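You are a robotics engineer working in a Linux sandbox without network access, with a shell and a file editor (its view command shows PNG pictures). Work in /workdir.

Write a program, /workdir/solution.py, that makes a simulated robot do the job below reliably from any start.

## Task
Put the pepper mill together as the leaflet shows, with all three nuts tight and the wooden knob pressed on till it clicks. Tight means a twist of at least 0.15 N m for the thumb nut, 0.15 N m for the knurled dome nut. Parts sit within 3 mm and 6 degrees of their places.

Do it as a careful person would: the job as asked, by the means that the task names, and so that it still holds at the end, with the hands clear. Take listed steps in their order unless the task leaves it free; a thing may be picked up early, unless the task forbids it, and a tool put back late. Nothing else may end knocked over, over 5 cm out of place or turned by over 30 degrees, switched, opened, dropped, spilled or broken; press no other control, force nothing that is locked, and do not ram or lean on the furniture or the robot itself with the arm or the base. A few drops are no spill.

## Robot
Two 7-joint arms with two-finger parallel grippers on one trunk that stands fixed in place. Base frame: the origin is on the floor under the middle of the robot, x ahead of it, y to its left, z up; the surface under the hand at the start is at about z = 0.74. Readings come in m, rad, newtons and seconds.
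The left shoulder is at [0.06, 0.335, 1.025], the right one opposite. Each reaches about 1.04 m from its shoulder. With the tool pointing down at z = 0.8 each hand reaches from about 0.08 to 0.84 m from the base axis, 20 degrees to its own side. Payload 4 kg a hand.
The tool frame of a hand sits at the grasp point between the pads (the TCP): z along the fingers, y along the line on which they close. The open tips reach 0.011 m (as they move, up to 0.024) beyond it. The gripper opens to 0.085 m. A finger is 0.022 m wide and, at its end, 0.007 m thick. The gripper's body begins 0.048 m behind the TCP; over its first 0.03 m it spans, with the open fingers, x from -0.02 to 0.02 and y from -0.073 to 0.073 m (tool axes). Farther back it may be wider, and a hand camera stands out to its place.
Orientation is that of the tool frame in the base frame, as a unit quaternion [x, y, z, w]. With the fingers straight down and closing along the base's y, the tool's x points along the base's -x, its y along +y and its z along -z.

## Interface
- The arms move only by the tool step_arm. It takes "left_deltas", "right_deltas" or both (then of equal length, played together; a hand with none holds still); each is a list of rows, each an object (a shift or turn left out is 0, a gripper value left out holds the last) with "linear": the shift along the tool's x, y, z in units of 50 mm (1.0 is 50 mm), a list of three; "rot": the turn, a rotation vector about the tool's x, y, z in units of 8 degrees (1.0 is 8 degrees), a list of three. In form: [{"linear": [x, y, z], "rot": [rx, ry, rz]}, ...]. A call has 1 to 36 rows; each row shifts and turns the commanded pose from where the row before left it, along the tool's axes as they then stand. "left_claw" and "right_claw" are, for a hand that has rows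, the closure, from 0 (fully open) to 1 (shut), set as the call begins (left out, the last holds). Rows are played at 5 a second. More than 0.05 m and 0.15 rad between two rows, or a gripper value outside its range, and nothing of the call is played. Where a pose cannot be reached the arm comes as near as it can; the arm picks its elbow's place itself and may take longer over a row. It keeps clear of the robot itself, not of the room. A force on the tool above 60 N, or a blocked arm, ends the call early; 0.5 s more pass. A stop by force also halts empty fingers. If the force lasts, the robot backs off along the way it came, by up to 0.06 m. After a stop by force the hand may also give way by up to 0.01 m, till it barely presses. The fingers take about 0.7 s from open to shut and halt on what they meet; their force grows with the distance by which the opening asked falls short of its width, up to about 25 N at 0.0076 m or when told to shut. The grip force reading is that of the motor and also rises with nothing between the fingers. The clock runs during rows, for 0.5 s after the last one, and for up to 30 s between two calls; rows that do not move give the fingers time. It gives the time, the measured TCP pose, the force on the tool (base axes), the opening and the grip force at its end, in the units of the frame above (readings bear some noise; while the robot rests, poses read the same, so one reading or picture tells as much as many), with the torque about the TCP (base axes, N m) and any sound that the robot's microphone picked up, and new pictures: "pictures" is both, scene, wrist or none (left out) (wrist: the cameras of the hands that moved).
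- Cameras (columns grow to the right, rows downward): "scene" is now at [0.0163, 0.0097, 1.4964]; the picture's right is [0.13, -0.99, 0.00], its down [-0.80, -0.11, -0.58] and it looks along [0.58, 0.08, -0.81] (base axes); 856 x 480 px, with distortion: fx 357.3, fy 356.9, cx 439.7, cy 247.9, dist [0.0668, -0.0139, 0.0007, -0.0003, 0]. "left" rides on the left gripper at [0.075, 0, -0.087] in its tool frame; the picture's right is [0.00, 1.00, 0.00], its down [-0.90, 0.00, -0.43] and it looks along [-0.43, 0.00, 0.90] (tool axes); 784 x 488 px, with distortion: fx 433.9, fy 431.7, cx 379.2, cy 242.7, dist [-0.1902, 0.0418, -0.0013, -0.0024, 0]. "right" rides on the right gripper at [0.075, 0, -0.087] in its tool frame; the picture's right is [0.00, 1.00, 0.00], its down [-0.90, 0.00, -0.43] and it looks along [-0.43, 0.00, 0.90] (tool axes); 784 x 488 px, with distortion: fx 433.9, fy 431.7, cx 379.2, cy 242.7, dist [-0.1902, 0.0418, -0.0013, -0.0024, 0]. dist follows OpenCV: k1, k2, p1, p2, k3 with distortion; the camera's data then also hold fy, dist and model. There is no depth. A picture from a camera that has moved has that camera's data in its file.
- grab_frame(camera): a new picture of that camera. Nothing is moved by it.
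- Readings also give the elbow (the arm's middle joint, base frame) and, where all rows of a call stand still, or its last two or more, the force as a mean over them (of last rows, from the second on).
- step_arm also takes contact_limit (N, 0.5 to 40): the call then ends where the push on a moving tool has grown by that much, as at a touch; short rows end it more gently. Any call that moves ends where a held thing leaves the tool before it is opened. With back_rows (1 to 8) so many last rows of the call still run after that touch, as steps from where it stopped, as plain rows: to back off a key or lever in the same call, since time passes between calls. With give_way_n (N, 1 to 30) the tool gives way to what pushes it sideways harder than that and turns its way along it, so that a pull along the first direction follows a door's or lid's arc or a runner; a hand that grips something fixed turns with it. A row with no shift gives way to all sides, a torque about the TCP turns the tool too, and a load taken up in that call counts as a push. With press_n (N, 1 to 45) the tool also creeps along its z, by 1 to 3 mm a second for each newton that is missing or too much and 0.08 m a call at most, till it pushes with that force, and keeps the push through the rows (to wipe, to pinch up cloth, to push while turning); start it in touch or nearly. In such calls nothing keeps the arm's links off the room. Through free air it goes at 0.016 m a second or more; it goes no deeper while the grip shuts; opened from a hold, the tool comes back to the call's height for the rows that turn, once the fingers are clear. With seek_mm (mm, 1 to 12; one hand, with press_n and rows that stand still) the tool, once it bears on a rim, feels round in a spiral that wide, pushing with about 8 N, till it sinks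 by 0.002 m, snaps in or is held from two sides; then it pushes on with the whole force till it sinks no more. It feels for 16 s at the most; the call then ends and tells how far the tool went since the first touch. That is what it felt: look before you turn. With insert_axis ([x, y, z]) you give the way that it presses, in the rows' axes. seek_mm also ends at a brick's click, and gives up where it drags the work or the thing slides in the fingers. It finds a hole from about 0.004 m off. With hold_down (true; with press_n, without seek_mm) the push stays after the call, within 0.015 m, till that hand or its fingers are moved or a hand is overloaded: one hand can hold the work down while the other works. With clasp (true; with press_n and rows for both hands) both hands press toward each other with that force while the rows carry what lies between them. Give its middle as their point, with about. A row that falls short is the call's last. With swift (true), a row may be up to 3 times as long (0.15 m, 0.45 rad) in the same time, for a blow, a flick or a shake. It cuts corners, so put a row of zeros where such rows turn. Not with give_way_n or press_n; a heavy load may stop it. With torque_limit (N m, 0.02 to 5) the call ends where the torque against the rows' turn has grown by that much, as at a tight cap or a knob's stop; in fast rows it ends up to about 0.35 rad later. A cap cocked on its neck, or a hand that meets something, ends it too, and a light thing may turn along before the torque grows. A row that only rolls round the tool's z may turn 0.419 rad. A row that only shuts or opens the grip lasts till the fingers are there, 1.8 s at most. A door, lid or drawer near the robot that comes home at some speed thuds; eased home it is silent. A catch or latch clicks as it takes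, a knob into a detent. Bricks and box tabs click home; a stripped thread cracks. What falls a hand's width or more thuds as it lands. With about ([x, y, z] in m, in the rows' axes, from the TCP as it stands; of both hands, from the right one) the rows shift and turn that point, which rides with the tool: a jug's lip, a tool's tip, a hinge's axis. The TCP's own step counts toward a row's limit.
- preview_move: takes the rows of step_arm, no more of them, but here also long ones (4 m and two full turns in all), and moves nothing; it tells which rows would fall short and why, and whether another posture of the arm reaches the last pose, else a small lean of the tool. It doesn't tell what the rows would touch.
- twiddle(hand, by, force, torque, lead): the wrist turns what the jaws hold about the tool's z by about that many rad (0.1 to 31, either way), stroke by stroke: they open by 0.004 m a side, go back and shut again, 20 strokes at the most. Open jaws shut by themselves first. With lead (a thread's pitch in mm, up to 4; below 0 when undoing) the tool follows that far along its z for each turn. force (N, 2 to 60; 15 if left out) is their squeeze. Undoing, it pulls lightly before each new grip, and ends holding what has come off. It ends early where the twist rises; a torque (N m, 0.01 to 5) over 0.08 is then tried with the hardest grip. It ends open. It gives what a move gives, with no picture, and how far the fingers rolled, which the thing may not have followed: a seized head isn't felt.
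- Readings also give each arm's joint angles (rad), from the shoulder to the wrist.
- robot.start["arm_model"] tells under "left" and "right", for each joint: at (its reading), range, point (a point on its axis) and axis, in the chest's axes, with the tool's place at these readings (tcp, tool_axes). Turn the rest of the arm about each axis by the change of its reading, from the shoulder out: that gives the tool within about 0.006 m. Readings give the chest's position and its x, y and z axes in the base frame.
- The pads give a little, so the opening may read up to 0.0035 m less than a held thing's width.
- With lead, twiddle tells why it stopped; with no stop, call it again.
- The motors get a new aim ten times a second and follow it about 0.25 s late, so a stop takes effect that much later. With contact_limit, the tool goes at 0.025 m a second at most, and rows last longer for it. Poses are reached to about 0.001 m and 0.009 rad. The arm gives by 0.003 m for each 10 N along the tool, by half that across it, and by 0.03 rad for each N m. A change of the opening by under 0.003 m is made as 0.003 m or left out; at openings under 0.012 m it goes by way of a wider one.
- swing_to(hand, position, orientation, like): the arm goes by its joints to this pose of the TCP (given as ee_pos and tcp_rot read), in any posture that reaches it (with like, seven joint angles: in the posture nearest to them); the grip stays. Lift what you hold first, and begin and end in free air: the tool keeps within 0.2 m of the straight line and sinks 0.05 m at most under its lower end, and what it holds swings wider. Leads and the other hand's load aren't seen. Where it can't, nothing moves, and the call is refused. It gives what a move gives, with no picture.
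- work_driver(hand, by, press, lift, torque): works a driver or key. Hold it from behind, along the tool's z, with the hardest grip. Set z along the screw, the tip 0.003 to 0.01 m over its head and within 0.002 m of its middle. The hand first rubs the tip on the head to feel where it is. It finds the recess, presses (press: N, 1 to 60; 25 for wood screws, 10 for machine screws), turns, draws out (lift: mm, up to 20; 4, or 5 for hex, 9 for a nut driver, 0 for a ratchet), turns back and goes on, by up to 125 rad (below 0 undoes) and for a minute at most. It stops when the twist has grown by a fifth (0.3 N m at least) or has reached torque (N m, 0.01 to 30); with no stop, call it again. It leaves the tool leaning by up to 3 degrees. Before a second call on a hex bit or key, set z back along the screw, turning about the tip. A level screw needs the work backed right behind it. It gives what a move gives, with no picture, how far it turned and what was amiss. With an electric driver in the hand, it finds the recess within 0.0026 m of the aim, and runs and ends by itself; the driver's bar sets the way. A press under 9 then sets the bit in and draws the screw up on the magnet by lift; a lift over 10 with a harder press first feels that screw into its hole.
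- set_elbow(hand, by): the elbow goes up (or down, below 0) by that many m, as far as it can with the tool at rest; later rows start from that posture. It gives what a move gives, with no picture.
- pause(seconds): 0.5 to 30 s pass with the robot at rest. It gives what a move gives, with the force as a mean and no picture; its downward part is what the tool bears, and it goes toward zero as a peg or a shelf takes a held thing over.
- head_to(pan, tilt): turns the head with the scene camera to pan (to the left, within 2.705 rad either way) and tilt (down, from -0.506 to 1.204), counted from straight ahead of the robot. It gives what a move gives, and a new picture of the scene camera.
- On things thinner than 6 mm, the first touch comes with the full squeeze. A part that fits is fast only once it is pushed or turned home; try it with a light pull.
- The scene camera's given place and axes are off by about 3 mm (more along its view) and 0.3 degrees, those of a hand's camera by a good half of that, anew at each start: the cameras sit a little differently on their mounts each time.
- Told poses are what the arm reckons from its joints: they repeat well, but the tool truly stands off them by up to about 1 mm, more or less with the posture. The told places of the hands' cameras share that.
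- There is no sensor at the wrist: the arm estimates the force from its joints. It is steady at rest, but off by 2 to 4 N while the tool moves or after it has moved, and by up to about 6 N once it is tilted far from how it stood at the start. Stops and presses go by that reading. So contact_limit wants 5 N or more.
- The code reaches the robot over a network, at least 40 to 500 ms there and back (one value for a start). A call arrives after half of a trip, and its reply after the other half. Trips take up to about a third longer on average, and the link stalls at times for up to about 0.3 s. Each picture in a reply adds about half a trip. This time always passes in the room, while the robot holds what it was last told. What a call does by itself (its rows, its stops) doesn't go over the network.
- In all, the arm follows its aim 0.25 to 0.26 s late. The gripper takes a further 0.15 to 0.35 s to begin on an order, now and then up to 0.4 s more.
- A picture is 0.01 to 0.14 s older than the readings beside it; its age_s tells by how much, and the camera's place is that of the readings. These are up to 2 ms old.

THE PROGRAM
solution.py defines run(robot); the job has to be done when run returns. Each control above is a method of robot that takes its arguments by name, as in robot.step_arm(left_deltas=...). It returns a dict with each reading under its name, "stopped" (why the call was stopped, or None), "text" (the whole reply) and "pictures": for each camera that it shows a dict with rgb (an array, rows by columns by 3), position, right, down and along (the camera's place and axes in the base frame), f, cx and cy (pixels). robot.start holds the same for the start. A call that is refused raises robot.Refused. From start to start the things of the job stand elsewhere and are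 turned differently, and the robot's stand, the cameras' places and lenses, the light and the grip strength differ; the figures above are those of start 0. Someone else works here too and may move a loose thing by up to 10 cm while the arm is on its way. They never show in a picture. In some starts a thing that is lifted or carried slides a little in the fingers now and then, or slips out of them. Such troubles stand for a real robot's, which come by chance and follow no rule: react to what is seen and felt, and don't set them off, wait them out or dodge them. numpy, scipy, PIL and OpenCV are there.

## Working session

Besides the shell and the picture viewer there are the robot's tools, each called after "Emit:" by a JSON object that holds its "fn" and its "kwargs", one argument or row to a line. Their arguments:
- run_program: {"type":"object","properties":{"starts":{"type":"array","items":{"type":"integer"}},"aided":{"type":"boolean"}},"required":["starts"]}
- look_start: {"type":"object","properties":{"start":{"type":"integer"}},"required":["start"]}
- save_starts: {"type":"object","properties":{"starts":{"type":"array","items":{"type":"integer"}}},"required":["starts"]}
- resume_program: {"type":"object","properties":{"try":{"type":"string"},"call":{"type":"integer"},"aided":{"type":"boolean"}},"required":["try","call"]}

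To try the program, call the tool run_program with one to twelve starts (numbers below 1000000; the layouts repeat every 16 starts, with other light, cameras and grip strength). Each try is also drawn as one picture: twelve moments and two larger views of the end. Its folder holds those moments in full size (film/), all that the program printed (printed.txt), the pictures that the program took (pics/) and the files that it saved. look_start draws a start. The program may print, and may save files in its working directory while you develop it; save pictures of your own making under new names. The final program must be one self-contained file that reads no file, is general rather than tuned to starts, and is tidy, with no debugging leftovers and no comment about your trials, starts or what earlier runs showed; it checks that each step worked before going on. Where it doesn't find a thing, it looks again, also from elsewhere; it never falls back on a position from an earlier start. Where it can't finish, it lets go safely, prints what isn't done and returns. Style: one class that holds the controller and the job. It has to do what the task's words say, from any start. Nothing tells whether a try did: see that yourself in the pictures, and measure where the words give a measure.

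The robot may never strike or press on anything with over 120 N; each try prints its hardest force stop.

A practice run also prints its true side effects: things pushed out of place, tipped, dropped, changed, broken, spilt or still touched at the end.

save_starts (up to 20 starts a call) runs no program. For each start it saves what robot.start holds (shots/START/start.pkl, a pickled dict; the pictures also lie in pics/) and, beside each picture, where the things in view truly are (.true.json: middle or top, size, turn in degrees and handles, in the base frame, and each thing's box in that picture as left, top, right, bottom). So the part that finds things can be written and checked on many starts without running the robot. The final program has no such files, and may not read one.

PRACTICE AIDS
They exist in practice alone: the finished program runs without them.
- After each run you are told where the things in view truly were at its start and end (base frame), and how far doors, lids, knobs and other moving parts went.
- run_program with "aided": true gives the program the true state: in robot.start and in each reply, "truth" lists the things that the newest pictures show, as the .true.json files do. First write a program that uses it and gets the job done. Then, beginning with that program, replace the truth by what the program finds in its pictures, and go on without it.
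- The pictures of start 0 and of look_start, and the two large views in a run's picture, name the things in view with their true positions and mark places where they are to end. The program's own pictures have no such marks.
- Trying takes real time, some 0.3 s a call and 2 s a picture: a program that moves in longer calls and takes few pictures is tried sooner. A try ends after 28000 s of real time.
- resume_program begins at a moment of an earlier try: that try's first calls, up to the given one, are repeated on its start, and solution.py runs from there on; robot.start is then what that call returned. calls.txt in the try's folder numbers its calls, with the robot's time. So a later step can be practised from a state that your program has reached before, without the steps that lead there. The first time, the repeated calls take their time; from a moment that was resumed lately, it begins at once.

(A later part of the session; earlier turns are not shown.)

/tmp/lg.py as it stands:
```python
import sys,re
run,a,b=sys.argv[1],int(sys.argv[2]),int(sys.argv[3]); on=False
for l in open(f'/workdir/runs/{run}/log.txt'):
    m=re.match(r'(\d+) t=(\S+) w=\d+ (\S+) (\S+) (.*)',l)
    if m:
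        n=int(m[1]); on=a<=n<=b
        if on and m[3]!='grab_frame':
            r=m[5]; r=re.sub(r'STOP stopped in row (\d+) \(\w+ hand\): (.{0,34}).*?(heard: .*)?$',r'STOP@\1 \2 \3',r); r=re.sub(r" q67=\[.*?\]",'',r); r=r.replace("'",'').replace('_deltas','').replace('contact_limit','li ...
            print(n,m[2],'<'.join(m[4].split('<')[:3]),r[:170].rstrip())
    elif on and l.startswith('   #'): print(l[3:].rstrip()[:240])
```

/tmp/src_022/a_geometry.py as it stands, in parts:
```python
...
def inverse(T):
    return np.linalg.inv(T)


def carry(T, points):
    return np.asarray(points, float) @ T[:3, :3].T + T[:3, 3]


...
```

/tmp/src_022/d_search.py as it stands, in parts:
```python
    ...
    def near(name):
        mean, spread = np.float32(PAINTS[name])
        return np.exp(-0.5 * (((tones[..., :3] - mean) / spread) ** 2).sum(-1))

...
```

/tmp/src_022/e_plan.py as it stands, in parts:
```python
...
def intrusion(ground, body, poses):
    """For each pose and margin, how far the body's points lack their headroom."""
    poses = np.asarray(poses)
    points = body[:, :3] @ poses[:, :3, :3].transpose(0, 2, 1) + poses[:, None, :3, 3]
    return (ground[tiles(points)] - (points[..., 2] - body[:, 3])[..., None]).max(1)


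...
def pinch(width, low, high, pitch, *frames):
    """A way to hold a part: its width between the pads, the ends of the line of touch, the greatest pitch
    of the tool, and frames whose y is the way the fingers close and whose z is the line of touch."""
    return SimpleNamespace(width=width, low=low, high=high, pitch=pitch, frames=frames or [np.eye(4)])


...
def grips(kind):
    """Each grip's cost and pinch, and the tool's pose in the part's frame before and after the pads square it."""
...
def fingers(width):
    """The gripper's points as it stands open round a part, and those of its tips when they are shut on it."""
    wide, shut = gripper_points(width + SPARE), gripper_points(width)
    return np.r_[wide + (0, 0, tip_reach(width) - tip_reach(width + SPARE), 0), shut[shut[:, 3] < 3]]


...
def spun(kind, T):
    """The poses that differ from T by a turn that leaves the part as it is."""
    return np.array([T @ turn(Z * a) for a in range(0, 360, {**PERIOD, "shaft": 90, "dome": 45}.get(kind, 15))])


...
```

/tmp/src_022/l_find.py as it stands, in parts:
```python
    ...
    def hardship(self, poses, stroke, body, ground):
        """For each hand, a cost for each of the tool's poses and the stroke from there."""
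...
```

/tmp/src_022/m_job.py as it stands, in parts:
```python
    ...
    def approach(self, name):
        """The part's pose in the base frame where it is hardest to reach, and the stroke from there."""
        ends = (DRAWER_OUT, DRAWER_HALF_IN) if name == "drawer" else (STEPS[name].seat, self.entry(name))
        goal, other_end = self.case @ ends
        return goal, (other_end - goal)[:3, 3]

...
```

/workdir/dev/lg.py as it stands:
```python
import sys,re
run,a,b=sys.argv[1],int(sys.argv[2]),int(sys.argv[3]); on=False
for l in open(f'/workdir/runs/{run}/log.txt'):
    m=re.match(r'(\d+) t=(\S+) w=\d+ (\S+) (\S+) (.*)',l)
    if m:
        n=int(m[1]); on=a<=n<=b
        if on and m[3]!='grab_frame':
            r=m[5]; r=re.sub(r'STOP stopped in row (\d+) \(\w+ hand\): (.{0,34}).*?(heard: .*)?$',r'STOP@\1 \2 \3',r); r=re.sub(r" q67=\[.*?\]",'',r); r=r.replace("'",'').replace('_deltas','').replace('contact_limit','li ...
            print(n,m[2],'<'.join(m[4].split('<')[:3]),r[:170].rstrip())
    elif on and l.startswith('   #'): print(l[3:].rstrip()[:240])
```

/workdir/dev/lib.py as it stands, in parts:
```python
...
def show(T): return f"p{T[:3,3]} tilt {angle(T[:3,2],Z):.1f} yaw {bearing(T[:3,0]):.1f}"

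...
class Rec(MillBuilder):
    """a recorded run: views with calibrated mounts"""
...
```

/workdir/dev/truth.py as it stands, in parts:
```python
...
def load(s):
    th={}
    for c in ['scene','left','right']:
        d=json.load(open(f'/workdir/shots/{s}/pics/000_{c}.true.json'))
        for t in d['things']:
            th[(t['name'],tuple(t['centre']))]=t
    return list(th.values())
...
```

```bash
cd /workdir; ls runs/022_start25 | head -50; wc -l runs/022_start25/log.txt; cat runs/022_start25/printed.txt | cut -c1-200 | tail -30; python3 dev/lg.py 022_start25 245 430 | cut -c1-230 | head -120
```

```text
calls.txt
ck_000.pkl
ck_073.pkl
ck_101.pkl
ck_129.pkl
ck_167.pkl
ck_195.pkl
ck_266.pkl
ck_340.pkl
ck_421.pkl
ck_503.pkl
ck_586.pkl
ck_666.pkl
ck_748.pkl
ck_803.pkl
film
film.png
g035.pkl
g038.pkl
g043.pkl
g048.pkl
g053.pkl
g058.pkl
g062.pkl
g067.pkl
g073.pkl
g089.pkl
g092.pkl
g101.pkl
g117.pkl
g120.pkl
g129.pkl
g145.pkl
g148.pkl
g158.pkl
g167.pkl
g183.pkl
g186.pkl
g195.pkl
log.txt
pics
printed.txt
solution.py
v000l.pkl
v000r.pkl
v000s.pkl
v002l.pkl
v003r.pkl
v005l.pkl
v006r.pkl
1090 runs/022_start25/log.txt
266 TROUBLE bridge the bridge slipped out of the fingers
340 TROUBLE bridge the bridge slipped out of the fingers
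421 TROUBLE bridge no grip on the bridge suits its seat
503 TROUBLE bridge no grip on the bridge suits its seat
586 TROUBLE bridge no grip on the bridge suits its seat
666 TROUBLE bridge no grip on the bridge suits its seat
748 TROUBLE bridge no grip on the bridge suits its seat
803 TROUBLE bridge the bridge slipped out of the fingers
Not done: bridge, left thumb nut, right thumb nut, bush, collar, crank, dome nut, knob (the bridge slipped out of the fingers).
wall 3553 cpu 361 calls 806 done 5
245 542.2 steer<take<relay {left: 2, lim: 6.0} l:[399.6, -161.5, 764.8] F[1.2, -1.4, 0.1] g37.6/0.1
246 543.3 set_fingers<take<relay {left: 1, left_claw: 1.0} l:[398.9, -162.0, 766.2] F[2.2, -1.4, 0.0] g24.0/28.8
# gripped bridge 24.00 [-0.5  0.  24.9] [-0.   0.  25.7]
247 544.9 take<relay<fetch {left: 5} l:[398.9, -161.6, 805.2] F[1.3, -1.8, -1.1] g24.0/29.0
248 546.7 travel<bring<set_down {left: 6} l:[398.3, -159.3, 834.0] F[1.7, -2.3, -2.3] g24.0/29.0
249 548.7 steer<set_down<relay {left: 7, lim: 6.0} l:[400.0, -161.2, 802.9] F[1.3, -1.1, -1.0] g24.0/28.8
250 550.9 steer<set_down<relay {left: 8, lim: 6.0} l:[399.8, -159.9, 772.6] F[0.1, 0.3, -0.9] g24.0/28.7
251 552.8 steer<set_down<relay {left: 7, lim: 6.0} l:[400.1, -159.5, 766.2] F[-0.4, -0.1, 3.7] g24.0/28.8
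252 554.4 set_fingers<let_go<release {left: 1, left_claw: 0.554} l:[400.0, -159.6, 766.2] F[1.2, -2.2, -0.4] g37.6/0.1
253 556.0 let_go<release<set_down {left: 5} l:[399.6, -159.9, 803.5] F[0.2, -1.6, 0.4] g37.6/0.0
254 561.7 travel<park<study {left: 24} l:[427.5, 601.3, 1036.4] F[0.8, -1.4, -0.5] g37.6/0.1
255 565.3 travel<study<inspect {right: 15, right_claw: 0.0} r:[416.7, -189.5, 871.9] F[-1.5, -1.4, 1.2] g85.2/0.1
257 569.5 travel<study<inspect {right: 17, right_claw: 0.0} r:[425.6, -139.6, 871.6] F[-1.2, -0.9, -0.7] g85.2/0.3
# match bridge 0.78 [ 400.3 -157.8  743.6] T0 y-120 | 0.71 [ 400.2 -157.8  743.4] T0 y60 | 0.43 [ 406.2 -149.7  745.6] T3 y60 |
# plan bridge None 20.00
# plan bridge left 1.17 [ 400.3 -157.7  765.9] lean 0 yaw -120 grip [ 0.   0.  25.7] goal [ 400.  -160.   769.7] lean 0 yaw -120
259 579.0 travel<park<bring {right: 22} r:[431.1, -601.4, 1040.4] F[-0.4, -0.1, -0.4] g85.2/0.2
260 584.4 travel<bring<take {left: 24, left_claw: 0.554} l:[398.7, -157.0, 819.8] F[1.3, -0.7, -1.1] g37.6/0.1
# sight bridge [ 0.8 -0.2  0.8] 0.88 0.69 0.42
262 587.1 steer<take<relay {left: 8, lim: 8} l:[399.9, -157.6, 781.0] F[2.2, 0.0, -0.4] g37.6/0.1
263 588.2 steer<take<relay {left: 3, lim: 8} l:[400.8, -158.2, 766.8] F[0.8, 0.3, -0.2] g37.6/0.0
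# sight bridge [ 0.6 -1.  -0.6] 0.78 0.72
265 589.7 set_fingers<take<relay {left: 1, left_claw: 1.0} l:[400.5, -157.9, 767.8] F[-0.3, 0.0, 0.7] g24.0/28.6
# gripped bridge 24.00 [-0.8 -0.  26.4] [-0.   0.  25.7]
266 591.2 take<relay<fetch {left: 5} l:[400.7, -157.9, 806.9] F[1.2, -0.6, -1.1] g0.0/23.3 STOP@5 the held thing left the tool; the
# TROUBLE bridge the bridge slipped out of the fingers
# CHECKPOINT trouble 266 cpu 218
267 592.7 notice_loss<recover<persist {seconds: 1}
268 594.9 steer<clear_hands<recover {left: 8, lim: 15} l:[400.2, -157.4, 847.1] F[1.1, -1.2, -0.7] g0.0/23.3
269 600.3 travel<park<clear_hands {left: 24} l:[430.6, 600.0, 1040.3] F[1.3, -2.2, -0.3] g0.0/24.1
270 604.2 travel<study<inspect {right: 15, right_claw: 0.0} r:[415.0, -189.0, 871.5] F[-0.3, -1.7, 0.5] g85.2/0.0
272 608.5 travel<study<inspect {right: 17, right_claw: 0.0} r:[424.7, -138.9, 871.7] F[-0.9, -1.4, 0.2] g85.2/0.0
# match bridge 0.77 [ 400.7 -159.7  743.8] T2 y-120 | 0.69 [ 400.6 -159.7  743.6] T0 y60 | 0.41 [ 409.2 -145.5  744.3] T0 y60 |
# plan bridge None 20.00
# plan bridge left 1.17 [ 400.1 -159.5  766.5] lean 2 yaw -120 grip [ 0.   0.  25.7] goal [ 400.  -160.   769.7] lean 0 yaw -120
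274 617.8 travel<park<bring {right: 22} r:[431.3, -601.0, 1040.2] F[-1.3, 0.3, -0.2] g85.2/0.1
275 624.0 travel<bring<take {left: 24, left_claw: 0.554} l:[398.5, -158.6, 820.8] F[1.8, -1.5, 0.5] g38.0/0.1
# sight bridge [ 0.7 -0.1  0.6] 0.86 0.66 0.40
277 626.5 steer<take<relay {left: 8, lim: 8} l:[400.5, -159.3, 781.5] F[0.5, -1.8, -0.1] g38.0/0.1
278 627.7 steer<take<relay {left: 3, lim: 8} l:[400.3, -159.5, 767.4] F[1.5, -1.1, -0.3] g38.0/0.1
# sight bridge [ 0.5 -0.8 -0.7] 0.76 0.71
280 628.8 steer<take<relay {left: 1, lim: 6.0} l:[401.0, -160.3, 765.4] F[0.4, -0.8, 0.4] g38.0/0.1
281 629.9 set_fingers<take<relay {left: 1, left_claw: 1.0} l:[401.0, -160.2, 765.6] F[0.5, -0.4, 1.3] g24.0/29.2
# gripped bridge 24.00 [-0.1 -0.  24.8] [-0.   0.  25.7]
282 631.5 take<relay<fetch {left: 5} l:[402.0, -160.7, 805.5] F[1.8, -1.7, -1.6] g24.0/29.1
283 633.3 travel<bring<set_down {left: 6} l:[400.3, -159.3, 833.5] F[0.8, -2.6, -1.1] g24.0/28.4
284 635.3 steer<set_down<relay {left: 7, lim: 6.0} l:[400.1, -160.1, 802.5] F[0.9, -1.2, -1.0] g24.0/28.0
285 637.5 steer<set_down<relay {left: 8, lim: 6.0} l:[400.3, -160.0, 772.8] F[0.6, -0.4, -0.8] g24.0/28.9
286 639.4 steer<set_down<relay {left: 7, lim: 6.0} l:[400.6, -160.4, 766.2] F[0.4, -1.0, 2.9] g24.0/29.0
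287 641.0 set_fingers<let_go<release {left: 1, left_claw: 0.554} l:[400.5, -160.3, 766.2] F[0.8, -1.3, 0.0] g37.6/0.0
288 642.4 let_go<release<set_down {left: 4} l:[399.9, -160.0, 803.4] F[0.9, -0.3, -0.5] g37.6/0.1
289 648.0 travel<park<study {left: 24} l:[431.6, 600.2, 1040.6] F[0.8, -1.0, -1.0] g37.6/0.0
290 651.7 travel<study<inspect {right: 15, right_claw: 0.0} r:[414.5, -190.9, 872.4] F[-0.8, -2.0, 0.2] g85.2/0.0
292 655.9 travel<study<inspect {right: 17, right_claw: 0.0} r:[423.3, -141.0, 872.3] F[-0.6, -1.7, 1.2] g85.2/0.1
# match bridge 0.80 [ 400.3 -160.3  744.2] T0 y-120 | 0.73 [ 400.3 -160.3  744.2] T0 y60 | 0.46 [ 405.5 -151.6  744.6] T0 y60 |
# plan bridge None 20.00
# plan bridge left 1.17 [ 400.3 -160.3  766. ] lean 0 yaw -120 grip [ 0.   0.  25.7] goal [ 400.  -160.   769.7] lean 0 yaw -120
294 665.4 travel<park<bring {right: 22} r:[431.5, -601.7, 1040.4] F[-0.8, 0.2, 0.1] g85.2/0.1
295 670.8 travel<bring<take {left: 24, left_claw: 0.554} l:[400.5, -160.5, 821.4] F[1.0, -0.7, 0.6] g37.6/0.1
# sight bridge [ 0.3 -0.1  0.7] 0.88 0.74 0.39
297 673.5 steer<take<relay {left: 9, lim: 8} l:[400.1, -160.3, 780.3] F[1.8, -0.9, -0.7] g37.6/0.1
298 674.7 steer<take<relay {left: 3, lim: 8} l:[400.2, -160.5, 766.8] F[0.2, -1.0, 0.3] g37.6/0.1
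# sight bridge [ 0.6 -0.8 -0.5] 0.79 0.71
300 676.4 set_fingers<take<relay {left: 1, left_claw: 1.0} l:[400.2, -160.4, 767.1] F[-0.1, -1.1, -0.1] g24.0/28.9
# gripped bridge 24.00 [-0.5  0.  26.3] [-0.   0.  25.7]
301 677.9 take<relay<fetch {left: 5} l:[400.0, -160.1, 807.7] F[0.3, -1.6, -3.0] g24.0/28.9
302 679.7 travel<bring<set_down {left: 6} l:[400.1, -159.8, 835.5] F[1.6, -0.5, -2.0] g24.0/28.9
303 681.7 steer<set_down<relay {left: 7, lim: 6.0} l:[400.2, -159.4, 804.3] F[1.0, -1.1, -2.1] g24.0/28.5
304 683.9 steer<set_down<relay {left: 8, lim: 6.0} l:[400.4, -160.4, 774.1] F[0.3, -0.7, -0.7] g24.0/28.6
305 685.8 steer<set_down<relay {left: 7, lim: 6.0} l:[400.1, -160.1, 767.3] F[0.5, -0.1, 3.4] g24.0/28.5
306 687.4 set_fingers<let_go<release {left: 1, left_claw: 0.554} l:[400.1, -160.0, 767.3] F[1.2, -1.2, -0.4] g37.6/0.0
307 688.8 let_go<release<set_down {left: 4} l:[399.6, -159.4, 805.7] F[1.7, -0.5, -0.5] g37.6/0.2
308 694.5 travel<park<study {left: 24} l:[430.2, 600.0, 1040.5] F[0.5, -1.7, -0.7] g37.6/0.1
309 698.1 travel<study<inspect {right: 15, right_claw: 0.0} r:[413.5, -191.3, 872.7] F[-0.4, -1.8, 0.6] g85.2/0.0
311 702.3 travel<study<inspect {right: 17, right_claw: 0.0} r:[422.4, -141.1, 872.4] F[-1.1, -2.2, 0.2] g85.2/0.1
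# match bridge 0.80 [ 399.9 -159.7  744.3] T0 y-120 | 0.73 [ 399.9 -159.7  744.3] T0 y60 | 0.47 [ 405.  -150.8  744.6] T0 y60 |
# plan bridge None 20.00
# plan bridge left 0.99 [ 399.8 -159.7  765.4] lean 0 yaw -120 grip [ 0.  0. 25.] goal [ 400. -160.  769.] lean 0 yaw -120
313 711.7 travel<park<bring {right: 22} r:[431.8, -602.3, 1040.2] F[0.5, -0.1, 0.6] g85.2/0.0
314 717.1 travel<bring<take {left: 24, left_claw: 0.554} l:[398.5, -159.7, 821.0] F[1.8, -0.5, -0.4] g37.6/0.0
# sight bridge [ 0.3 -0.1  0.7] 0.87 0.79 0.32
316 719.9 steer<take<relay {left: 9, lim: 8} l:[400.0, -159.9, 780.4] F[0.9, -1.1, 0.1] g37.6/0.1
317 721.0 steer<take<relay {left: 3, lim: 8} l:[399.2, -159.7, 765.7] F[0.8, -1.3, -0.4] g37.6/0.0
# sight bridge [ 0.7 -1.2 -0.5] 0.82 0.75
319 722.1 steer<take<relay {left: 1, lim: 6.0} l:[400.9, -160.8, 765.6] F[0.5, -0.9, -0.1] g37.6/0.0
320 723.5 set_fingers<take<relay {left: 1, left_claw: 1.0} l:[400.9, -161.4, 765.6] F[0.8, -0.6, 0.6] g24.0/29.4
# gripped bridge 24.00 [-0.4 -0.  25. ] [-0.  0. 25.]
321 725.0 take<relay<fetch {left: 5} l:[401.1, -161.3, 805.9] F[0.5, -1.1, -1.4] g24.0/29.0
322 726.9 travel<bring<set_down {left: 6} l:[399.4, -160.3, 835.0] F[0.9, -1.1, -2.4] g24.0/28.9
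323 728.8 steer<set_down<relay {left: 7, lim: 6.0} l:[400.1, -159.5, 802.6] F[1.8, -1.1, -1.2] g24.0/28.8
324 731.0 steer<set_down<relay {left: 8, lim: 6.0} l:[400.0, -160.6, 773.0] F[1.2, -0.4, -1.5] g24.0/28.9
325 733.2 steer<set_down<relay {left: 7, lim: 6.0} l:[400.3, -160.3, 765.8] F[-0.1, -1.7, 0.2] g24.0/28.7 STOP@7 the force on the tool changed by a
326 734.3 set_fingers<let_go<release {left: 1, left_claw: 0.554} l:[400.3, -160.3, 765.8] F[0.3, -1.9, 0.0] g37.6/0.0
327 735.7 let_go<release<set_down {left: 4} l:[399.8, -159.7, 806.4] F[0.9, -0.4, -0.2] g37.6/0.1
328 741.3 travel<park<study {left: 24} l:[429.4, 601.6, 1037.3] F[1.2, -0.1, 0.4] g37.6/0.0
329 745.0 travel<study<inspect {right: 15, right_claw: 0.0} r:[413.0, -190.7, 873.4] F[-0.4, -2.8, 0.6] g85.2/0.0
331 749.2 travel<study<inspect {right: 17, right_claw: 0.0} r:[422.1, -140.7, 873.7] F[-0.2, -1.9, 0.5] g85.2/0.1
# match bridge 0.76 [ 400.7 -159.2  744.9] T0 y-120 | 0.69 [ 400.7 -159.3  744.9] T0 y60 | 0.45 [ 406.4 -149.6  745.2] T0 y60 |
# plan bridge None 20.00
# plan bridge left 0.99 [ 400.7 -159.3  766.1] lean 0 yaw -120 grip [ 0.  0. 25.] goal [ 400. -160.  769.] lean 0 yaw -120
333 758.6 travel<park<bring {right: 22} r:[432.2, -602.3, 1039.8] F[-0.4, -1.3, -0.1] g85.2/0.2
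334 764.1 travel<bring<take {left: 24, left_claw: 0.554} l:[400.8, -159.4, 821.3] F[1.0, -0.9, -0.1] g37.6/0.0
# sight bridge [0.2 0.  0.3] 0.83 0.78 0.36
336 766.8 steer<take<relay {left: 9, lim: 8} l:[400.5, -159.0, 780.2] F[1.0, -1.0, -0.3] g37.6/0.1
337 768.0 steer<take<relay {left: 3, lim: 8} l:[401.4, -159.3, 766.1] F[0.5, -0.9, 0.2] g37.6/0.1
# sight bridge [ 0.1 -1.  -1.3] 0.70 0.76
339 769.4 set_fingers<take<relay {left: 1, left_claw: 1.0} l:[401.0, -159.2, 766.5] F[0.6, -1.3, 0.2] g24.0/29.1
# gripped bridge 24.00 [-1.3 -0.  26. ] [-0.  0. 25.]
340 770.8 take<relay<fetch {left: 5} l:[400.3, -159.5, 805.4] F[0.5, -0.4, -1.2] g0.0/23.6 STOP@5 the held thing left the tool; the
# TROUBLE bridge the bridge slipped out of the fingers
# CHECKPOINT trouble 340 cpu 240
341 772.4 notice_loss<recover<persist {seconds: 1}
342 774.7 steer<clear_hands<recover {left: 9, lim: 15} l:[400.7, -159.1, 846.7] F[1.6, -1.0, 0.7] g0.0/23.2
343 780.2 travel<park<clear_hands {left: 24} l:[431.1, 600.8, 1040.4] F[0.9, -0.8, 0.5] g0.0/22.7
344 784.0 travel<study<inspect {right: 15, right_claw: 0.0} r:[412.3, -190.9, 872.9] F[0.1, -0.7, -0.1] g85.2/0.0
346 788.3 travel<study<inspect {right: 17, right_claw: 0.0} r:[420.2, -140.7, 872.8] F[0.0, -1.7, 0.3] g85.2/0.0
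# match bridge 0.75 [ 402.4 -161.   743.8] T0 y-118 | 0.69 [ 402.4 -161.   743.8] T0 y62 | 0.45 [ 408.2 -152.7  746.4] T0 y62 |
# plan bridge None 20.00
# plan bridge left 1.17 [ 402.2 -161.   766. ] lean 0 yaw -118 grip [ 0.   0.  25.7] goal [ 400.  -160.   769.7] lean 0 yaw -120
348 798.0 travel<park<bring {right: 23} r:[431.2, -600.1, 1039.8] F[-1.3, -0.5, -0.6] g85.2/0.0
```

```bash
cd /workdir; python3 dev/lg.py 022_start25 195 246 | cut -c1-230 | grep "^#"; grep "^# survey" runs/022_start25/log.txt; cat dev/lib.py; cat dev/build.sh
```

```text
# gauge hopper case 0.67 d[-0.1 -0.4  0. ] 0.0 | hopper 0.69 [ 0.2  0.6 75.1] lean[ 0.1 -0.1] y0.0
# CHECKPOINT bridge 195 cpu 192
# match bridge 0.67 [ 730.2 -307.2  759.7] T0 y87 | 0.61 [ 730.2 -307.2  759.7] T0 y87 | 0.47 [ 729.4 -304.6  759.6] T7 y86 |
# plan bridge None 20.00
# plan bridge right 1.06 [ 730.2 -307.2  778. ] lean 0 yaw 87 grip [ 0.   0.  22.1] goal [ 400.  -160.   766.1] lean 0 yaw 90
# sight bridge [-0.8  0.4  0.8] 0.67 0.53 0.74
# sight bridge [-0.3 -0.1 -0.2] 0.72 0.76
# gripped bridge 24.00 [ 0.3  0.  22.3] [-0.   0.  22.1]
# match bridge 0.85 [ 398.8 -160.2  743.7] T0 y91 | 0.77 [ 398.8 -160.1  743.7] T0 y91 | 0.53 [ 398.7 -150.6  743.6] T0 y91 |
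# plan bridge None 20.00
# plan bridge left 1.17 [ 398.8 -160.2  765.8] lean 0 yaw 91 grip [ 0.   0.  25.7] goal [ 400.  -160.   769.7] lean 0 yaw -120
# sight bridge [ 0.1 -0.1 -0.2] 0.88 0.94 0.83
# sight bridge [ 0.1 -0.8  0.7] 0.88 0.82
# gripped bridge 24.00 [ 0.   0.  24.3] [-0.   0.  25.7]
# match bridge 0.79 [ 398.7 -160.2  743.5] T0 y-120 | 0.72 [ 398.7 -160.2  743.5] T0 y60 | 0.44 [ 404.3 -152.1  745.1] T0 y60 |
# plan bridge None 20.00
# plan bridge left 1.17 [ 398.7 -160.3  765.8] lean 0 yaw -120 grip [ 0.   0.  25.7] goal [ 400.  -160.   769.7] lean 0 yaw -120
# sight bridge [ 0.9 -0.1  0.9] 0.82 0.73 0.44
# sight bridge [ 0.2 -1.  -1.1] 0.78 0.72
# gripped bridge 24.00 [-0.5  0.  24.9] [-0.   0.  25.7]
import glob,pickle,sys,time,json
_src=''.join(open(f).read() for f in sorted(glob.glob('/workdir/src/[a-y]_*.py'))); open('/tmp/lib_src.py','w').write(_src); exec(compile(_src,'/tmp/lib_src.py','exec'))
from meas import L,tile
np.set_printoptions(precision=2,suppress=True,linewidth=200)
NAMES={'pepper mill case':'case','mill drawer':'drawer','square outer burr':'burr','mill shaft':'shaft','cone burr':'cone','copper hopper':'hopper','mill bridge':'bridge','brass bush':'bush','steel collar':'collar','mill crank':'crank','thumb nut':'nut','knurled dome nut':'dome','wooden crank knob':'knob'}
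MID={'case':(0,5,67.5),'drawer':(0,44.5,17),'burr':(0,0,15),'shaft':(0,0,54.5),'cone':(0,0,21),'hopper':(0,0,20),'bridge':(0,0,4),'bush':(0,0,8.5),'collar':(0,0,4),'crank':(37.5,0,13),'nut':(0,0,7),'dome':(0,0,9.5),'knob':(0,0,17)}
def tpose(t):
    k=NAMES[t['name']]; return pose(np.array(t['centre'])*1000)@turn(Z*t['yaw'])@pose(-np.array(MID[k],float))
def toolT(st,h): return pose(np.array(st[h+'_ee_pos'])*1000,Rotation.from_quat(st[h+'_tcp_rot']).as_matrix())
def loadview(f,h=None,corr=np.eye(4)):
    a=L(f); v=make_view(a['pic'],corr); v.raw=a['pic']['rgb']; v.truth=a.get('truth'); v.st=a['st']
    v.screens=[(gripper(a['st'][k+'_finger_gap']*1000),toolT(a['st'],k)) for k in('left','right')]
    return v
def overlay(v,things,size=420,pad=12,screens=(),gamma=0.7,box=None,dots=True):
    pts=[]
    for k,(s,T) in enumerate(things):
        p,w=outline(v,s,T,[*screens,*things[:k],*things[k+1:]])
        if len(p):
            px,n=in_picture(v,T,s.edges[p]); o,c=nearest_edges(v,px,n,2.0); pts.append(np.c_[px,o,c])
    pts=np.concatenate(pts) if pts else np.array([[392,244,0,0.]])
    lo,hi=(pts[:,:2].min(0)-pad,pts[:,:2].max(0)+pad) if box is None else (np.array(box[:2]),np.array(box[2:]))
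    k=size/max(hi-lo); c=(lo+hi)/2; wh=np.ceil((hi-lo)*k).astype(int)
    M=np.array([[-k,0,wh[0]/2+k*c[0]],[0,-k,wh[1]/2+k*c[1]]])
    im=cv2.warpAffine((255*(v.raw/255.)**gamma).astype(np.uint8),M,tuple(wh),flags=cv2.INTER_CUBIC)
    for x,y,o,cl in pts if dots else []:
        q=M@[x,y,1]; cv2.circle(im,(int(q[0]*16),int(q[1]*16)),16,(0,255,0) if abs(o)<0.8 and cl>0.3 else (255,0,255) if cl>0.3 else (0,120,255),-1,cv2.LINE_AA,4)
    return im
def label(im,t):
    cv2.putText(im,t,(2,12),0,0.45,(0,0,0),3); cv2.putText(im,t,(2,12),0,0.45,(255,255,0),1); return im
def show(T): return f"p{T[:3,3]} tilt {angle(T[:3,2],Z):.1f} yaw {bearing(T[:3,0]):.1f}"

def startview(s,h):
    st=pickle.load(open(f'/workdir/shots/{s}/start.pkl','rb')); v=make_view(st['pictures'][h]); v.raw=st['pictures'][h]['rgb']; v.st=st; return v
class Rec(MillBuilder):
    """a recorded run: views with calibrated mounts"""
    def __init__(s,d):
        s.d=d='/workdir/runs/'+d; s.files=sorted(glob.glob(d+'/v[0-9]*.pkl')); s.mount={h:np.eye(4) for h in HANDS}; s.tint={}
        ck=sorted(glob.glob(d+'/ck_*.pkl')); v=pickle.load(open(ck[-1],'rb')) if ck else {}
        if isinstance(v,dict) and v.get('tint'): s.mount,s.tint=v['mount'],v['tint']; return
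        for h in HANDS:
            vs=[s.view(f) for f in [f for f in s.files if f[-5]==h[0]][:3]]; s.state=vs[0].st; s.calibrate(h,vs)
    def say(s,*a): pass
    def view(s,f):
        if not isinstance(f,str): f=[x for x in s.files if int(x[-8:-5])==f and x[-5]!='s'][0]
        h={'l':'left','r':'right'}[f[-5]]; v=loadview(f,corr=s.mount[h]); v.tool=toolT(v.st,h); v.hand=h; v.n=int(f[-8:-5])
        if h in s.tint: balance(v,s.tint[h])
        return v
#!/bin/bash
# usage: build.sh [checkpoint.pkl] -> dev solution with recorder;  build.sh final -> clean solution
cd /workdir
if [ "$1" = final ]; then cat src/[a-z]_*.py | grep -v '#D$' > solution.py
else
cat src/[a-y]_*.py dev/rec.py > solution.py
if [ -n "$1" ]; then n=$(basename $1 .pkl | cut -d_ -f2); echo "_CK={'n':int('$n'),'vars':_pickle.loads(__import__('base64').b64decode('$(base64 -w0 $1)'))}" >> solution.py; else echo "_CK=None" >> solution.py; fi
echo "_LIMIT=${LIMIT:-9000}" >> solution.py; cat dev/trace.py >> solution.py
fi
python3 -c "import ast;ast.parse(open('solution.py').read())"; wc -l solution.py; date
```

View /workdir/runs/022_start25/film.png

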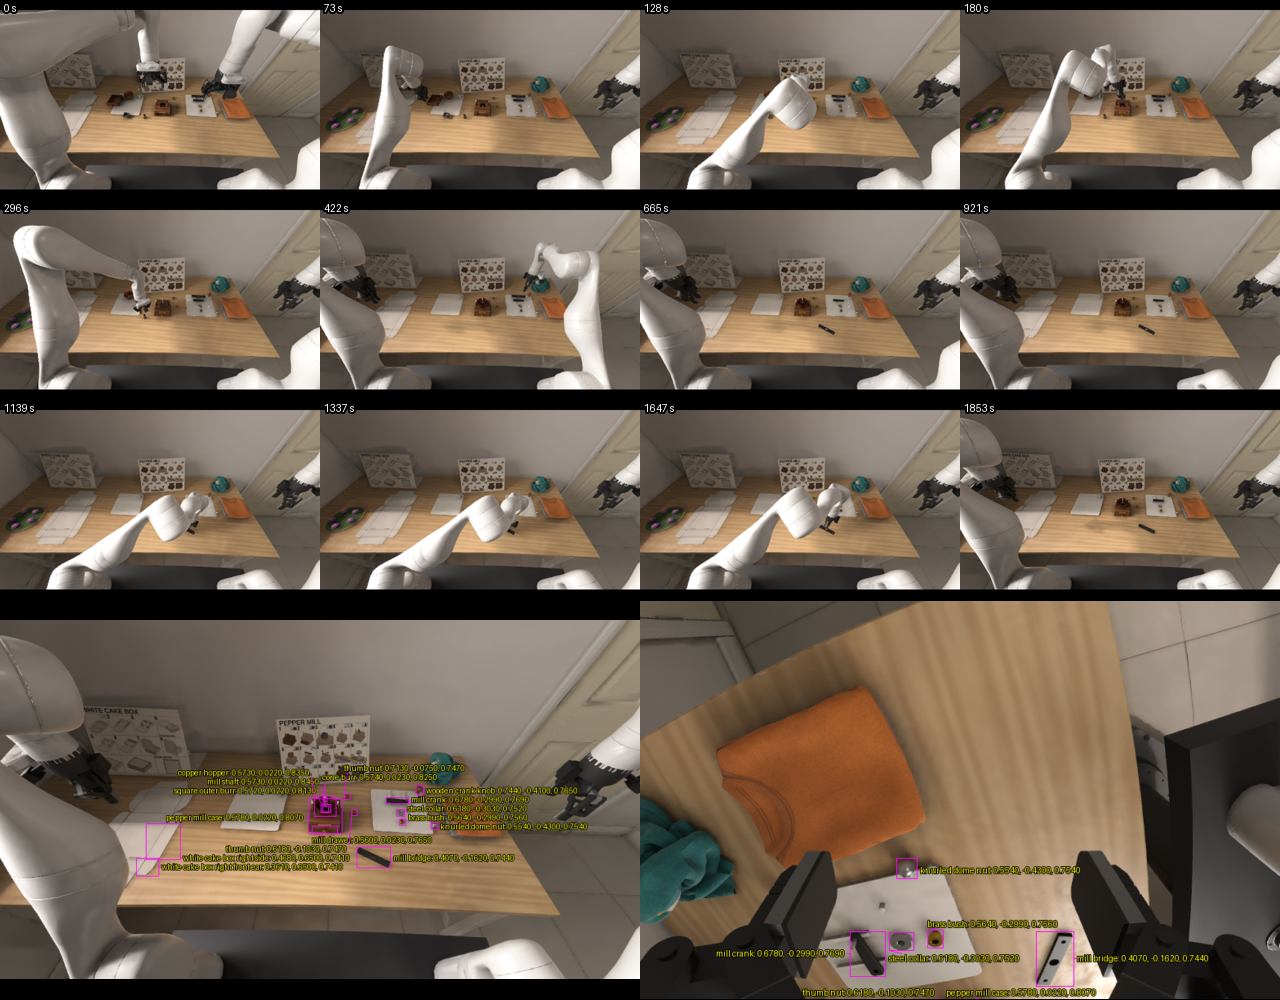

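```bash
cd /workdir; cat > /tmp/t.py <<'E'
from lib import *
r=Rec('022_start25'); vars(r).update(pickle.load(open('/workdir/runs/022_start25/ck_195.pkl','rb')))
print(list(vars(r)))
print(show(r.case)); 
for n,T in r.fitted.items(): print(n,show(T))
part=[p for p in r.loose if p.kind=='bridge'][0]
goal,stroke=r.approach('bridge'); goals=spun('bridge',goal)
ground=r.ground(part)
c=carry(inverse(r.case),r.clutter); near=c[(abs(c[:,0])<90)&(abs(c[:,1])<90)]; print('clutter near',len(near), near[:,2].max() if len(near) else 0)
for grip in grips('bridge')[:12]:
    body=fingers(grip.pinch.width); ends=goals@grip.squared
    print(round(grip.cost,2),grip.T[:3,3], r.hardship(ends,stroke,body,ground).ravel(), intrusion(ground,body,ends)[:,0])
best_=min((r.hardship(goals@g.squared,stroke,fingers(g.pinch.width),ground).min()+g.cost,i) for i,g in enumerate(grips('bridge')))
print(best_)
E
dev/py /tmp/t.py; sed -n 1,140p src/b_parts.py
```

```text
['d', 'files', 'mount', 'tint', 'aim', 'shoulder', 'surveys', 'case', 'case_lost', 'watcher', 'fixtures', 'clutter', 'loose', 'refuted', 'held', 'fitted', 'clicked', 'attempt', 'finished']
p[573.53  22.98 740.  ] tilt 0.2 yaw -91.8
drawer p[  0.  -56.7   8. ] tilt 0.0 yaw 0.0
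outer burr p[ 0.  0. 58.] tilt 0.0 yaw 0.0
shaft p[-0.01 -0.02 50.  ] tilt 3.8 yaw 0.1
cone burr p[ 0.  0. 64.] tilt 0.0 yaw 0.0
hopper p[ 0.  0. 75.] tilt 0.0 yaw 0.0
clutter near 0 0
0.01 [ 0.    0.   21.43] [53.7 53.7 53.7 53.7] [46.76 44.86]
0.01 [ 0.    0.   22.15] [53.7 53.7 53.7 53.7] [46.04 44.14]
0.03 [ 0.    0.   20.71] [53.7 53.7 53.7 53.7] [47.48 45.58]
0.04 [ 0.    0.   22.87] [53.7 53.7 53.7 53.7] [45.32 43.42]
0.14 [ 0.    0.   23.59] [53.7 53.7 53.7 53.7] [44.61 42.71]
0.26 [ 6.4   0.   20.59] [53.82 53.77 53.78 55.09] [48.28 43.99]
0.26 [-6.4   0.   20.59] [53.77 53.82 55.09 53.78] [45.81 46.45]
0.27 [ 6.4   0.   21.31] [53.83 53.77 53.78 55.11] [47.56 43.27]
0.27 [-6.4   0.   21.31] [53.77 53.83 55.11 53.78] [45.09 45.73]
0.28 [ 6.4   0.   19.87] [53.82 53.77 53.78 55.08] [48.99 44.71]
0.28 [-6.4   0.   19.87] [53.77 53.82 55.08 53.78] [46.53 47.17]
0.29 [ 6.4   0.   22.03] [53.83 53.77 53.78 55.12] [46.84 42.55]
(np.float64(53.709410348076354), 0)
# ---------------------------------------------------------------- the gripper

def tip_reach(gap):
    """How far the finger tips stand beyond the TCP at this opening."""
    return np.sqrt(57.15 ** 2 - (gap / 2 - 4.9) ** 2) - 32.0


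def link(a, b, half_width, half_thickness):
    """A bar between two (y, z) points of the tool frame."""
    span = np.subtract(b, a)
    bar = block(-half_width, half_width, -half_thickness, norm(span) + half_thickness,
                -half_thickness, half_thickness, 5.0)
    return posed(bar, shift(0, *a) @ turn(X * bearing(span)))


@lru_cache(maxsize=None)
def gripper_at(gap):
    half, tip = gap / 2, tip_reach(gap)
    finger = joined(block(-11, 11, half, half + 7.6, tip - 38, tip),
                    block(-11, 11, half + 7.6, half + 14, tip - 38, tip - 5.5, 4.0),
                    block(-15, 15, half, half + 18, tip - 57, tip - 35, 5.0),
                    block(-14, 14, half + 18, half + 33, tip - 57, tip - 42, 5.0),
                    link((half + 8, tip - 61), (13, -82), 19.5, 7.5),
                    link((half + 26, tip - 50), (62, -68 - gap / 5), 13.5, 7.5))
    return joined(finger, posed(finger, turn(Z * 180)),
                  block(-15, 15, -42, 42, -100, -48, 6.0), block(-39, 39, -39, 39, -330, -100, 12.0),
                  block(-56, -30, -18, 18, -121, -81, 7.0), block(60, 98, -20, 20, -118, -92, 7.0),
                  block(35, 86, -49, 49, -169, -142, 9.0), block(82, 98, -20, 20, -92, -90, 7.0))


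def gripper(gap):
    return gripper_at(round(float(gap) * 2) / 2)


def thinned(points, sizes):
    """One point of each voxel: the one that sticks out most, forward and sideways."""
    order = np.argsort(-points[:, 2] - np.hypot(*points.T[:2]))
    voxels = np.floor(points / np.reshape(sizes, (-1, 1)))[order]
    return points[order[np.unique(voxels, axis=0, return_index=True)[1]]]


@lru_cache(maxsize=None)
def gripper_points(gap):
    """Points of the gripper, each with the headroom that it should keep: the tips need the least."""
    points = gripper(gap).skin[:, 0]
    behind = tip_reach(gap) - points[:, 2]
    points = np.r_[thinned(points[behind < 20], 4), thinned(points[behind >= 20], 9)]
    return np.c_[points, np.minimum(8, 0.6 + 0.2 * (tip_reach(gap) - points[:, 2]))]


def pad_edges(gap):
    """The lines of the finger pads that the hand's own camera sees sharply."""
    half, tip = gap / 2, tip_reach(gap)
    runs = [((11, half + 1.6, tip - 35), (11, half + 1.6, tip - 6), 1.5),
            ((11, half + 6.7, tip - 33), (11, half + 6.7, tip - 6), 1.5),
            ((11, half + 2.5, tip - 3.2), (11, half + 6, tip - 3.2), 0.45),
            ((-10.7, half, tip - 35), (-10.7, half, tip - 5), 1.5),
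            ((-7, half, tip), (7, half, tip), 1.2)]
    return shape([line(np.multiply(a, (1, side, 1)), np.multiply(b, (1, side, 1)), unit(X - Z), unit(Z - X), pitch)
                  for a, b, pitch in runs for side in (1, -1)])


# ---------------------------------------------------------------- the arms

HANDS = ("left", "right")
SIDE = {"left": 1, "right": -1}
OTHER = {"left": "right", "right": "left"}
CAMERA, SIGHT, SIGHT_ANGLE = np.array([75.0, 0, -87]), unit([-0.43, 0, 0.903]), 25.5
UPPER_ARM, FOREARM, WRIST_TO_TCP = 421.0, 314.4, 309.5


def posture(hand, shoulder, poses):
    """With the elbow up: the wrist's distance from the shoulder, its bend and its roll (0 to 360)."""
    poses = np.asarray(poses)
    arm = poses[..., :3, 3] - WRIST_TO_TCP * poses[..., :3, 2] - shoulder
    stretch, way = np.linalg.norm(arm, axis=-1, keepdims=True), unit(arm)
    along = np.clip((stretch ** 2 + UPPER_ARM ** 2 - FOREARM ** 2) / (2 * stretch), 0, UPPER_ARM)
    elbow = along * way + np.sqrt(UPPER_ARM ** 2 - along ** 2) * unit(Z - way[..., 2:] * way)
    x, y, z = np.einsum("...i,...ij->j...", unit(arm - elbow), poses[..., :3, :3])
    return stretch[..., 0], np.degrees(np.arccos(np.clip(z, -1, 1))), -SIDE[hand] * np.degrees(np.arctan2(y, -x)) % 360


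def eye_pose(target, distance, yaw, tilt):
    """The tool's pose at which its camera looks at the target toward yaw, tilt degrees off straight down."""
    R = pointing_down(yaw, tilt - SIGHT_ANGLE)
    return placed(R, target - carry(R, CAMERA + distance * SIGHT))


def lean_and_yaw(T):
    """A tool's orientation as a lean (rotation vector) from pointing down at some yaw."""
    lean = swing(-Z, T[:3, 2])
    return turn_vector(lean), bearing(-(inverse(lean) @ T)[:3, 0])


# ---------------------------------------------------------------- the mill's parts

TABLE, BOARD, RIBS = 740.0, 748.0, 756.0
DECK, SHOULDER, POST_TOP, POST_X = 75.0, 115.0, 134.8, 50.0
CRANK_ARM = 78.0


def case_shape():
    """Its x points to the right of someone who faces the drawer's opening."""
    wall, pocket = 59.7, 20.55
    body = [block(-wall, -pocket, -wall, wall, 7, DECK), block(pocket, wall, -wall, wall, 7, DECK),
            block(-pocket, pocket, -wall, -pocket, 7, DECK), block(-pocket, pocket, pocket, wall, 7, DECK),
            frame(rectangle(-wall, wall, -wall, wall), 7.7, DECK, 3.0), box(-69.5, 69.5, -wall, 69.6, 0.9, 6.7, 3.0)]
    marks = [mark([(x, y, DECK) for x, y in rectangle(-pocket, pocket, -pocket, pocket)], Z),
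             mark([(x, -wall, z) for x, z in rectangle(-52.5, 52.5, 7.7, 44.1)], -Y, 3.0),
             mark([(x, -wall, z) for x, z in rectangle(-25.1, 25.1, 46.4, 62.2)], -Y)]
    post = lathe([(0, DECK), (5.3, DECK), (5.3, SHOULDER), (3, SHOULDER), (3, POST_TOP - 1), (2, POST_TOP),
                  (0, POST_TOP)])
    return joined(*body, *marks, tube(5.6, 9, 56, 64), *(posed(post, shift(side * POST_X)) for side in (-1, 1)))


def drawer_shape():
    """Its origin is under the middle of its front face, and y points into the case."""
    walls = [block(-49.7, -46, 6, 106.8, 0, 30.7), block(46, 49.7, 6, 106.8, 0, 30.7),
             block(-49.7, 49.7, 103.2, 106.8, 0, 30.7), block(-49.7, 49.7, 6, 106.8, 0, 3),
             box(-50.8, 50.8, 0, 6.3, 0, 34, 3.0), block(-6, 6, -18, -10, 11, 23)]
    rims = [frame(rectangle(-49.7, 49.7, 6.3, 106.8), 0.3, 30.7, 3.0),
            mark([(x, y, 30.7) for x, y in rectangle(-46, 46, 5, 103.2)], Z, 3.0),
            *(mark([(side * 49.7, y, 3.4) for y in (7, 106)], side * X, 6.0) for side in (-1, 1))]
    knob = lathe([(0, 0), (3.6, 0), (3.6, 7.5), (7.3, 11.5), (7.3, 17), (6.3, 18), (0, 18)])
    knob = posed(shape([knob.edges]), shift(z=17) @ turn(X * 90))
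    return joined(*walls, *rims, knob)


def crank_shape():
    """Its origin is under the square hole."""
    side = [(-11, 7.5), (-9.8, 9.8), (-7, 11), (9, 11), (80, 7.4), (84, 5.4), (86, 2)]
    return joined(frame([(x, -y) for x, y in side] + side[::-1], 0, 7.8), block(-10, 30, -10, 10, 0, 7.8),
                  block(30, 84, -7.2, 7.2, 0, 7.8), mouths(rectangle(-4, 4, -4, 4), 0, 7.8),
                  posed(rod(3, 7.8, 26), shift(CRANK_ARM)))


def dome_shape():
    lobes = [radius * heading(45 * k + offset)[:2] for k in range(8)
             for radius, offset in ((12.4, -3), (12.4, 3), (11.1, 22.5))]
    core = lathe([(3, 0), (10.9, 0), (10.9, 12), (3, 12)])
```

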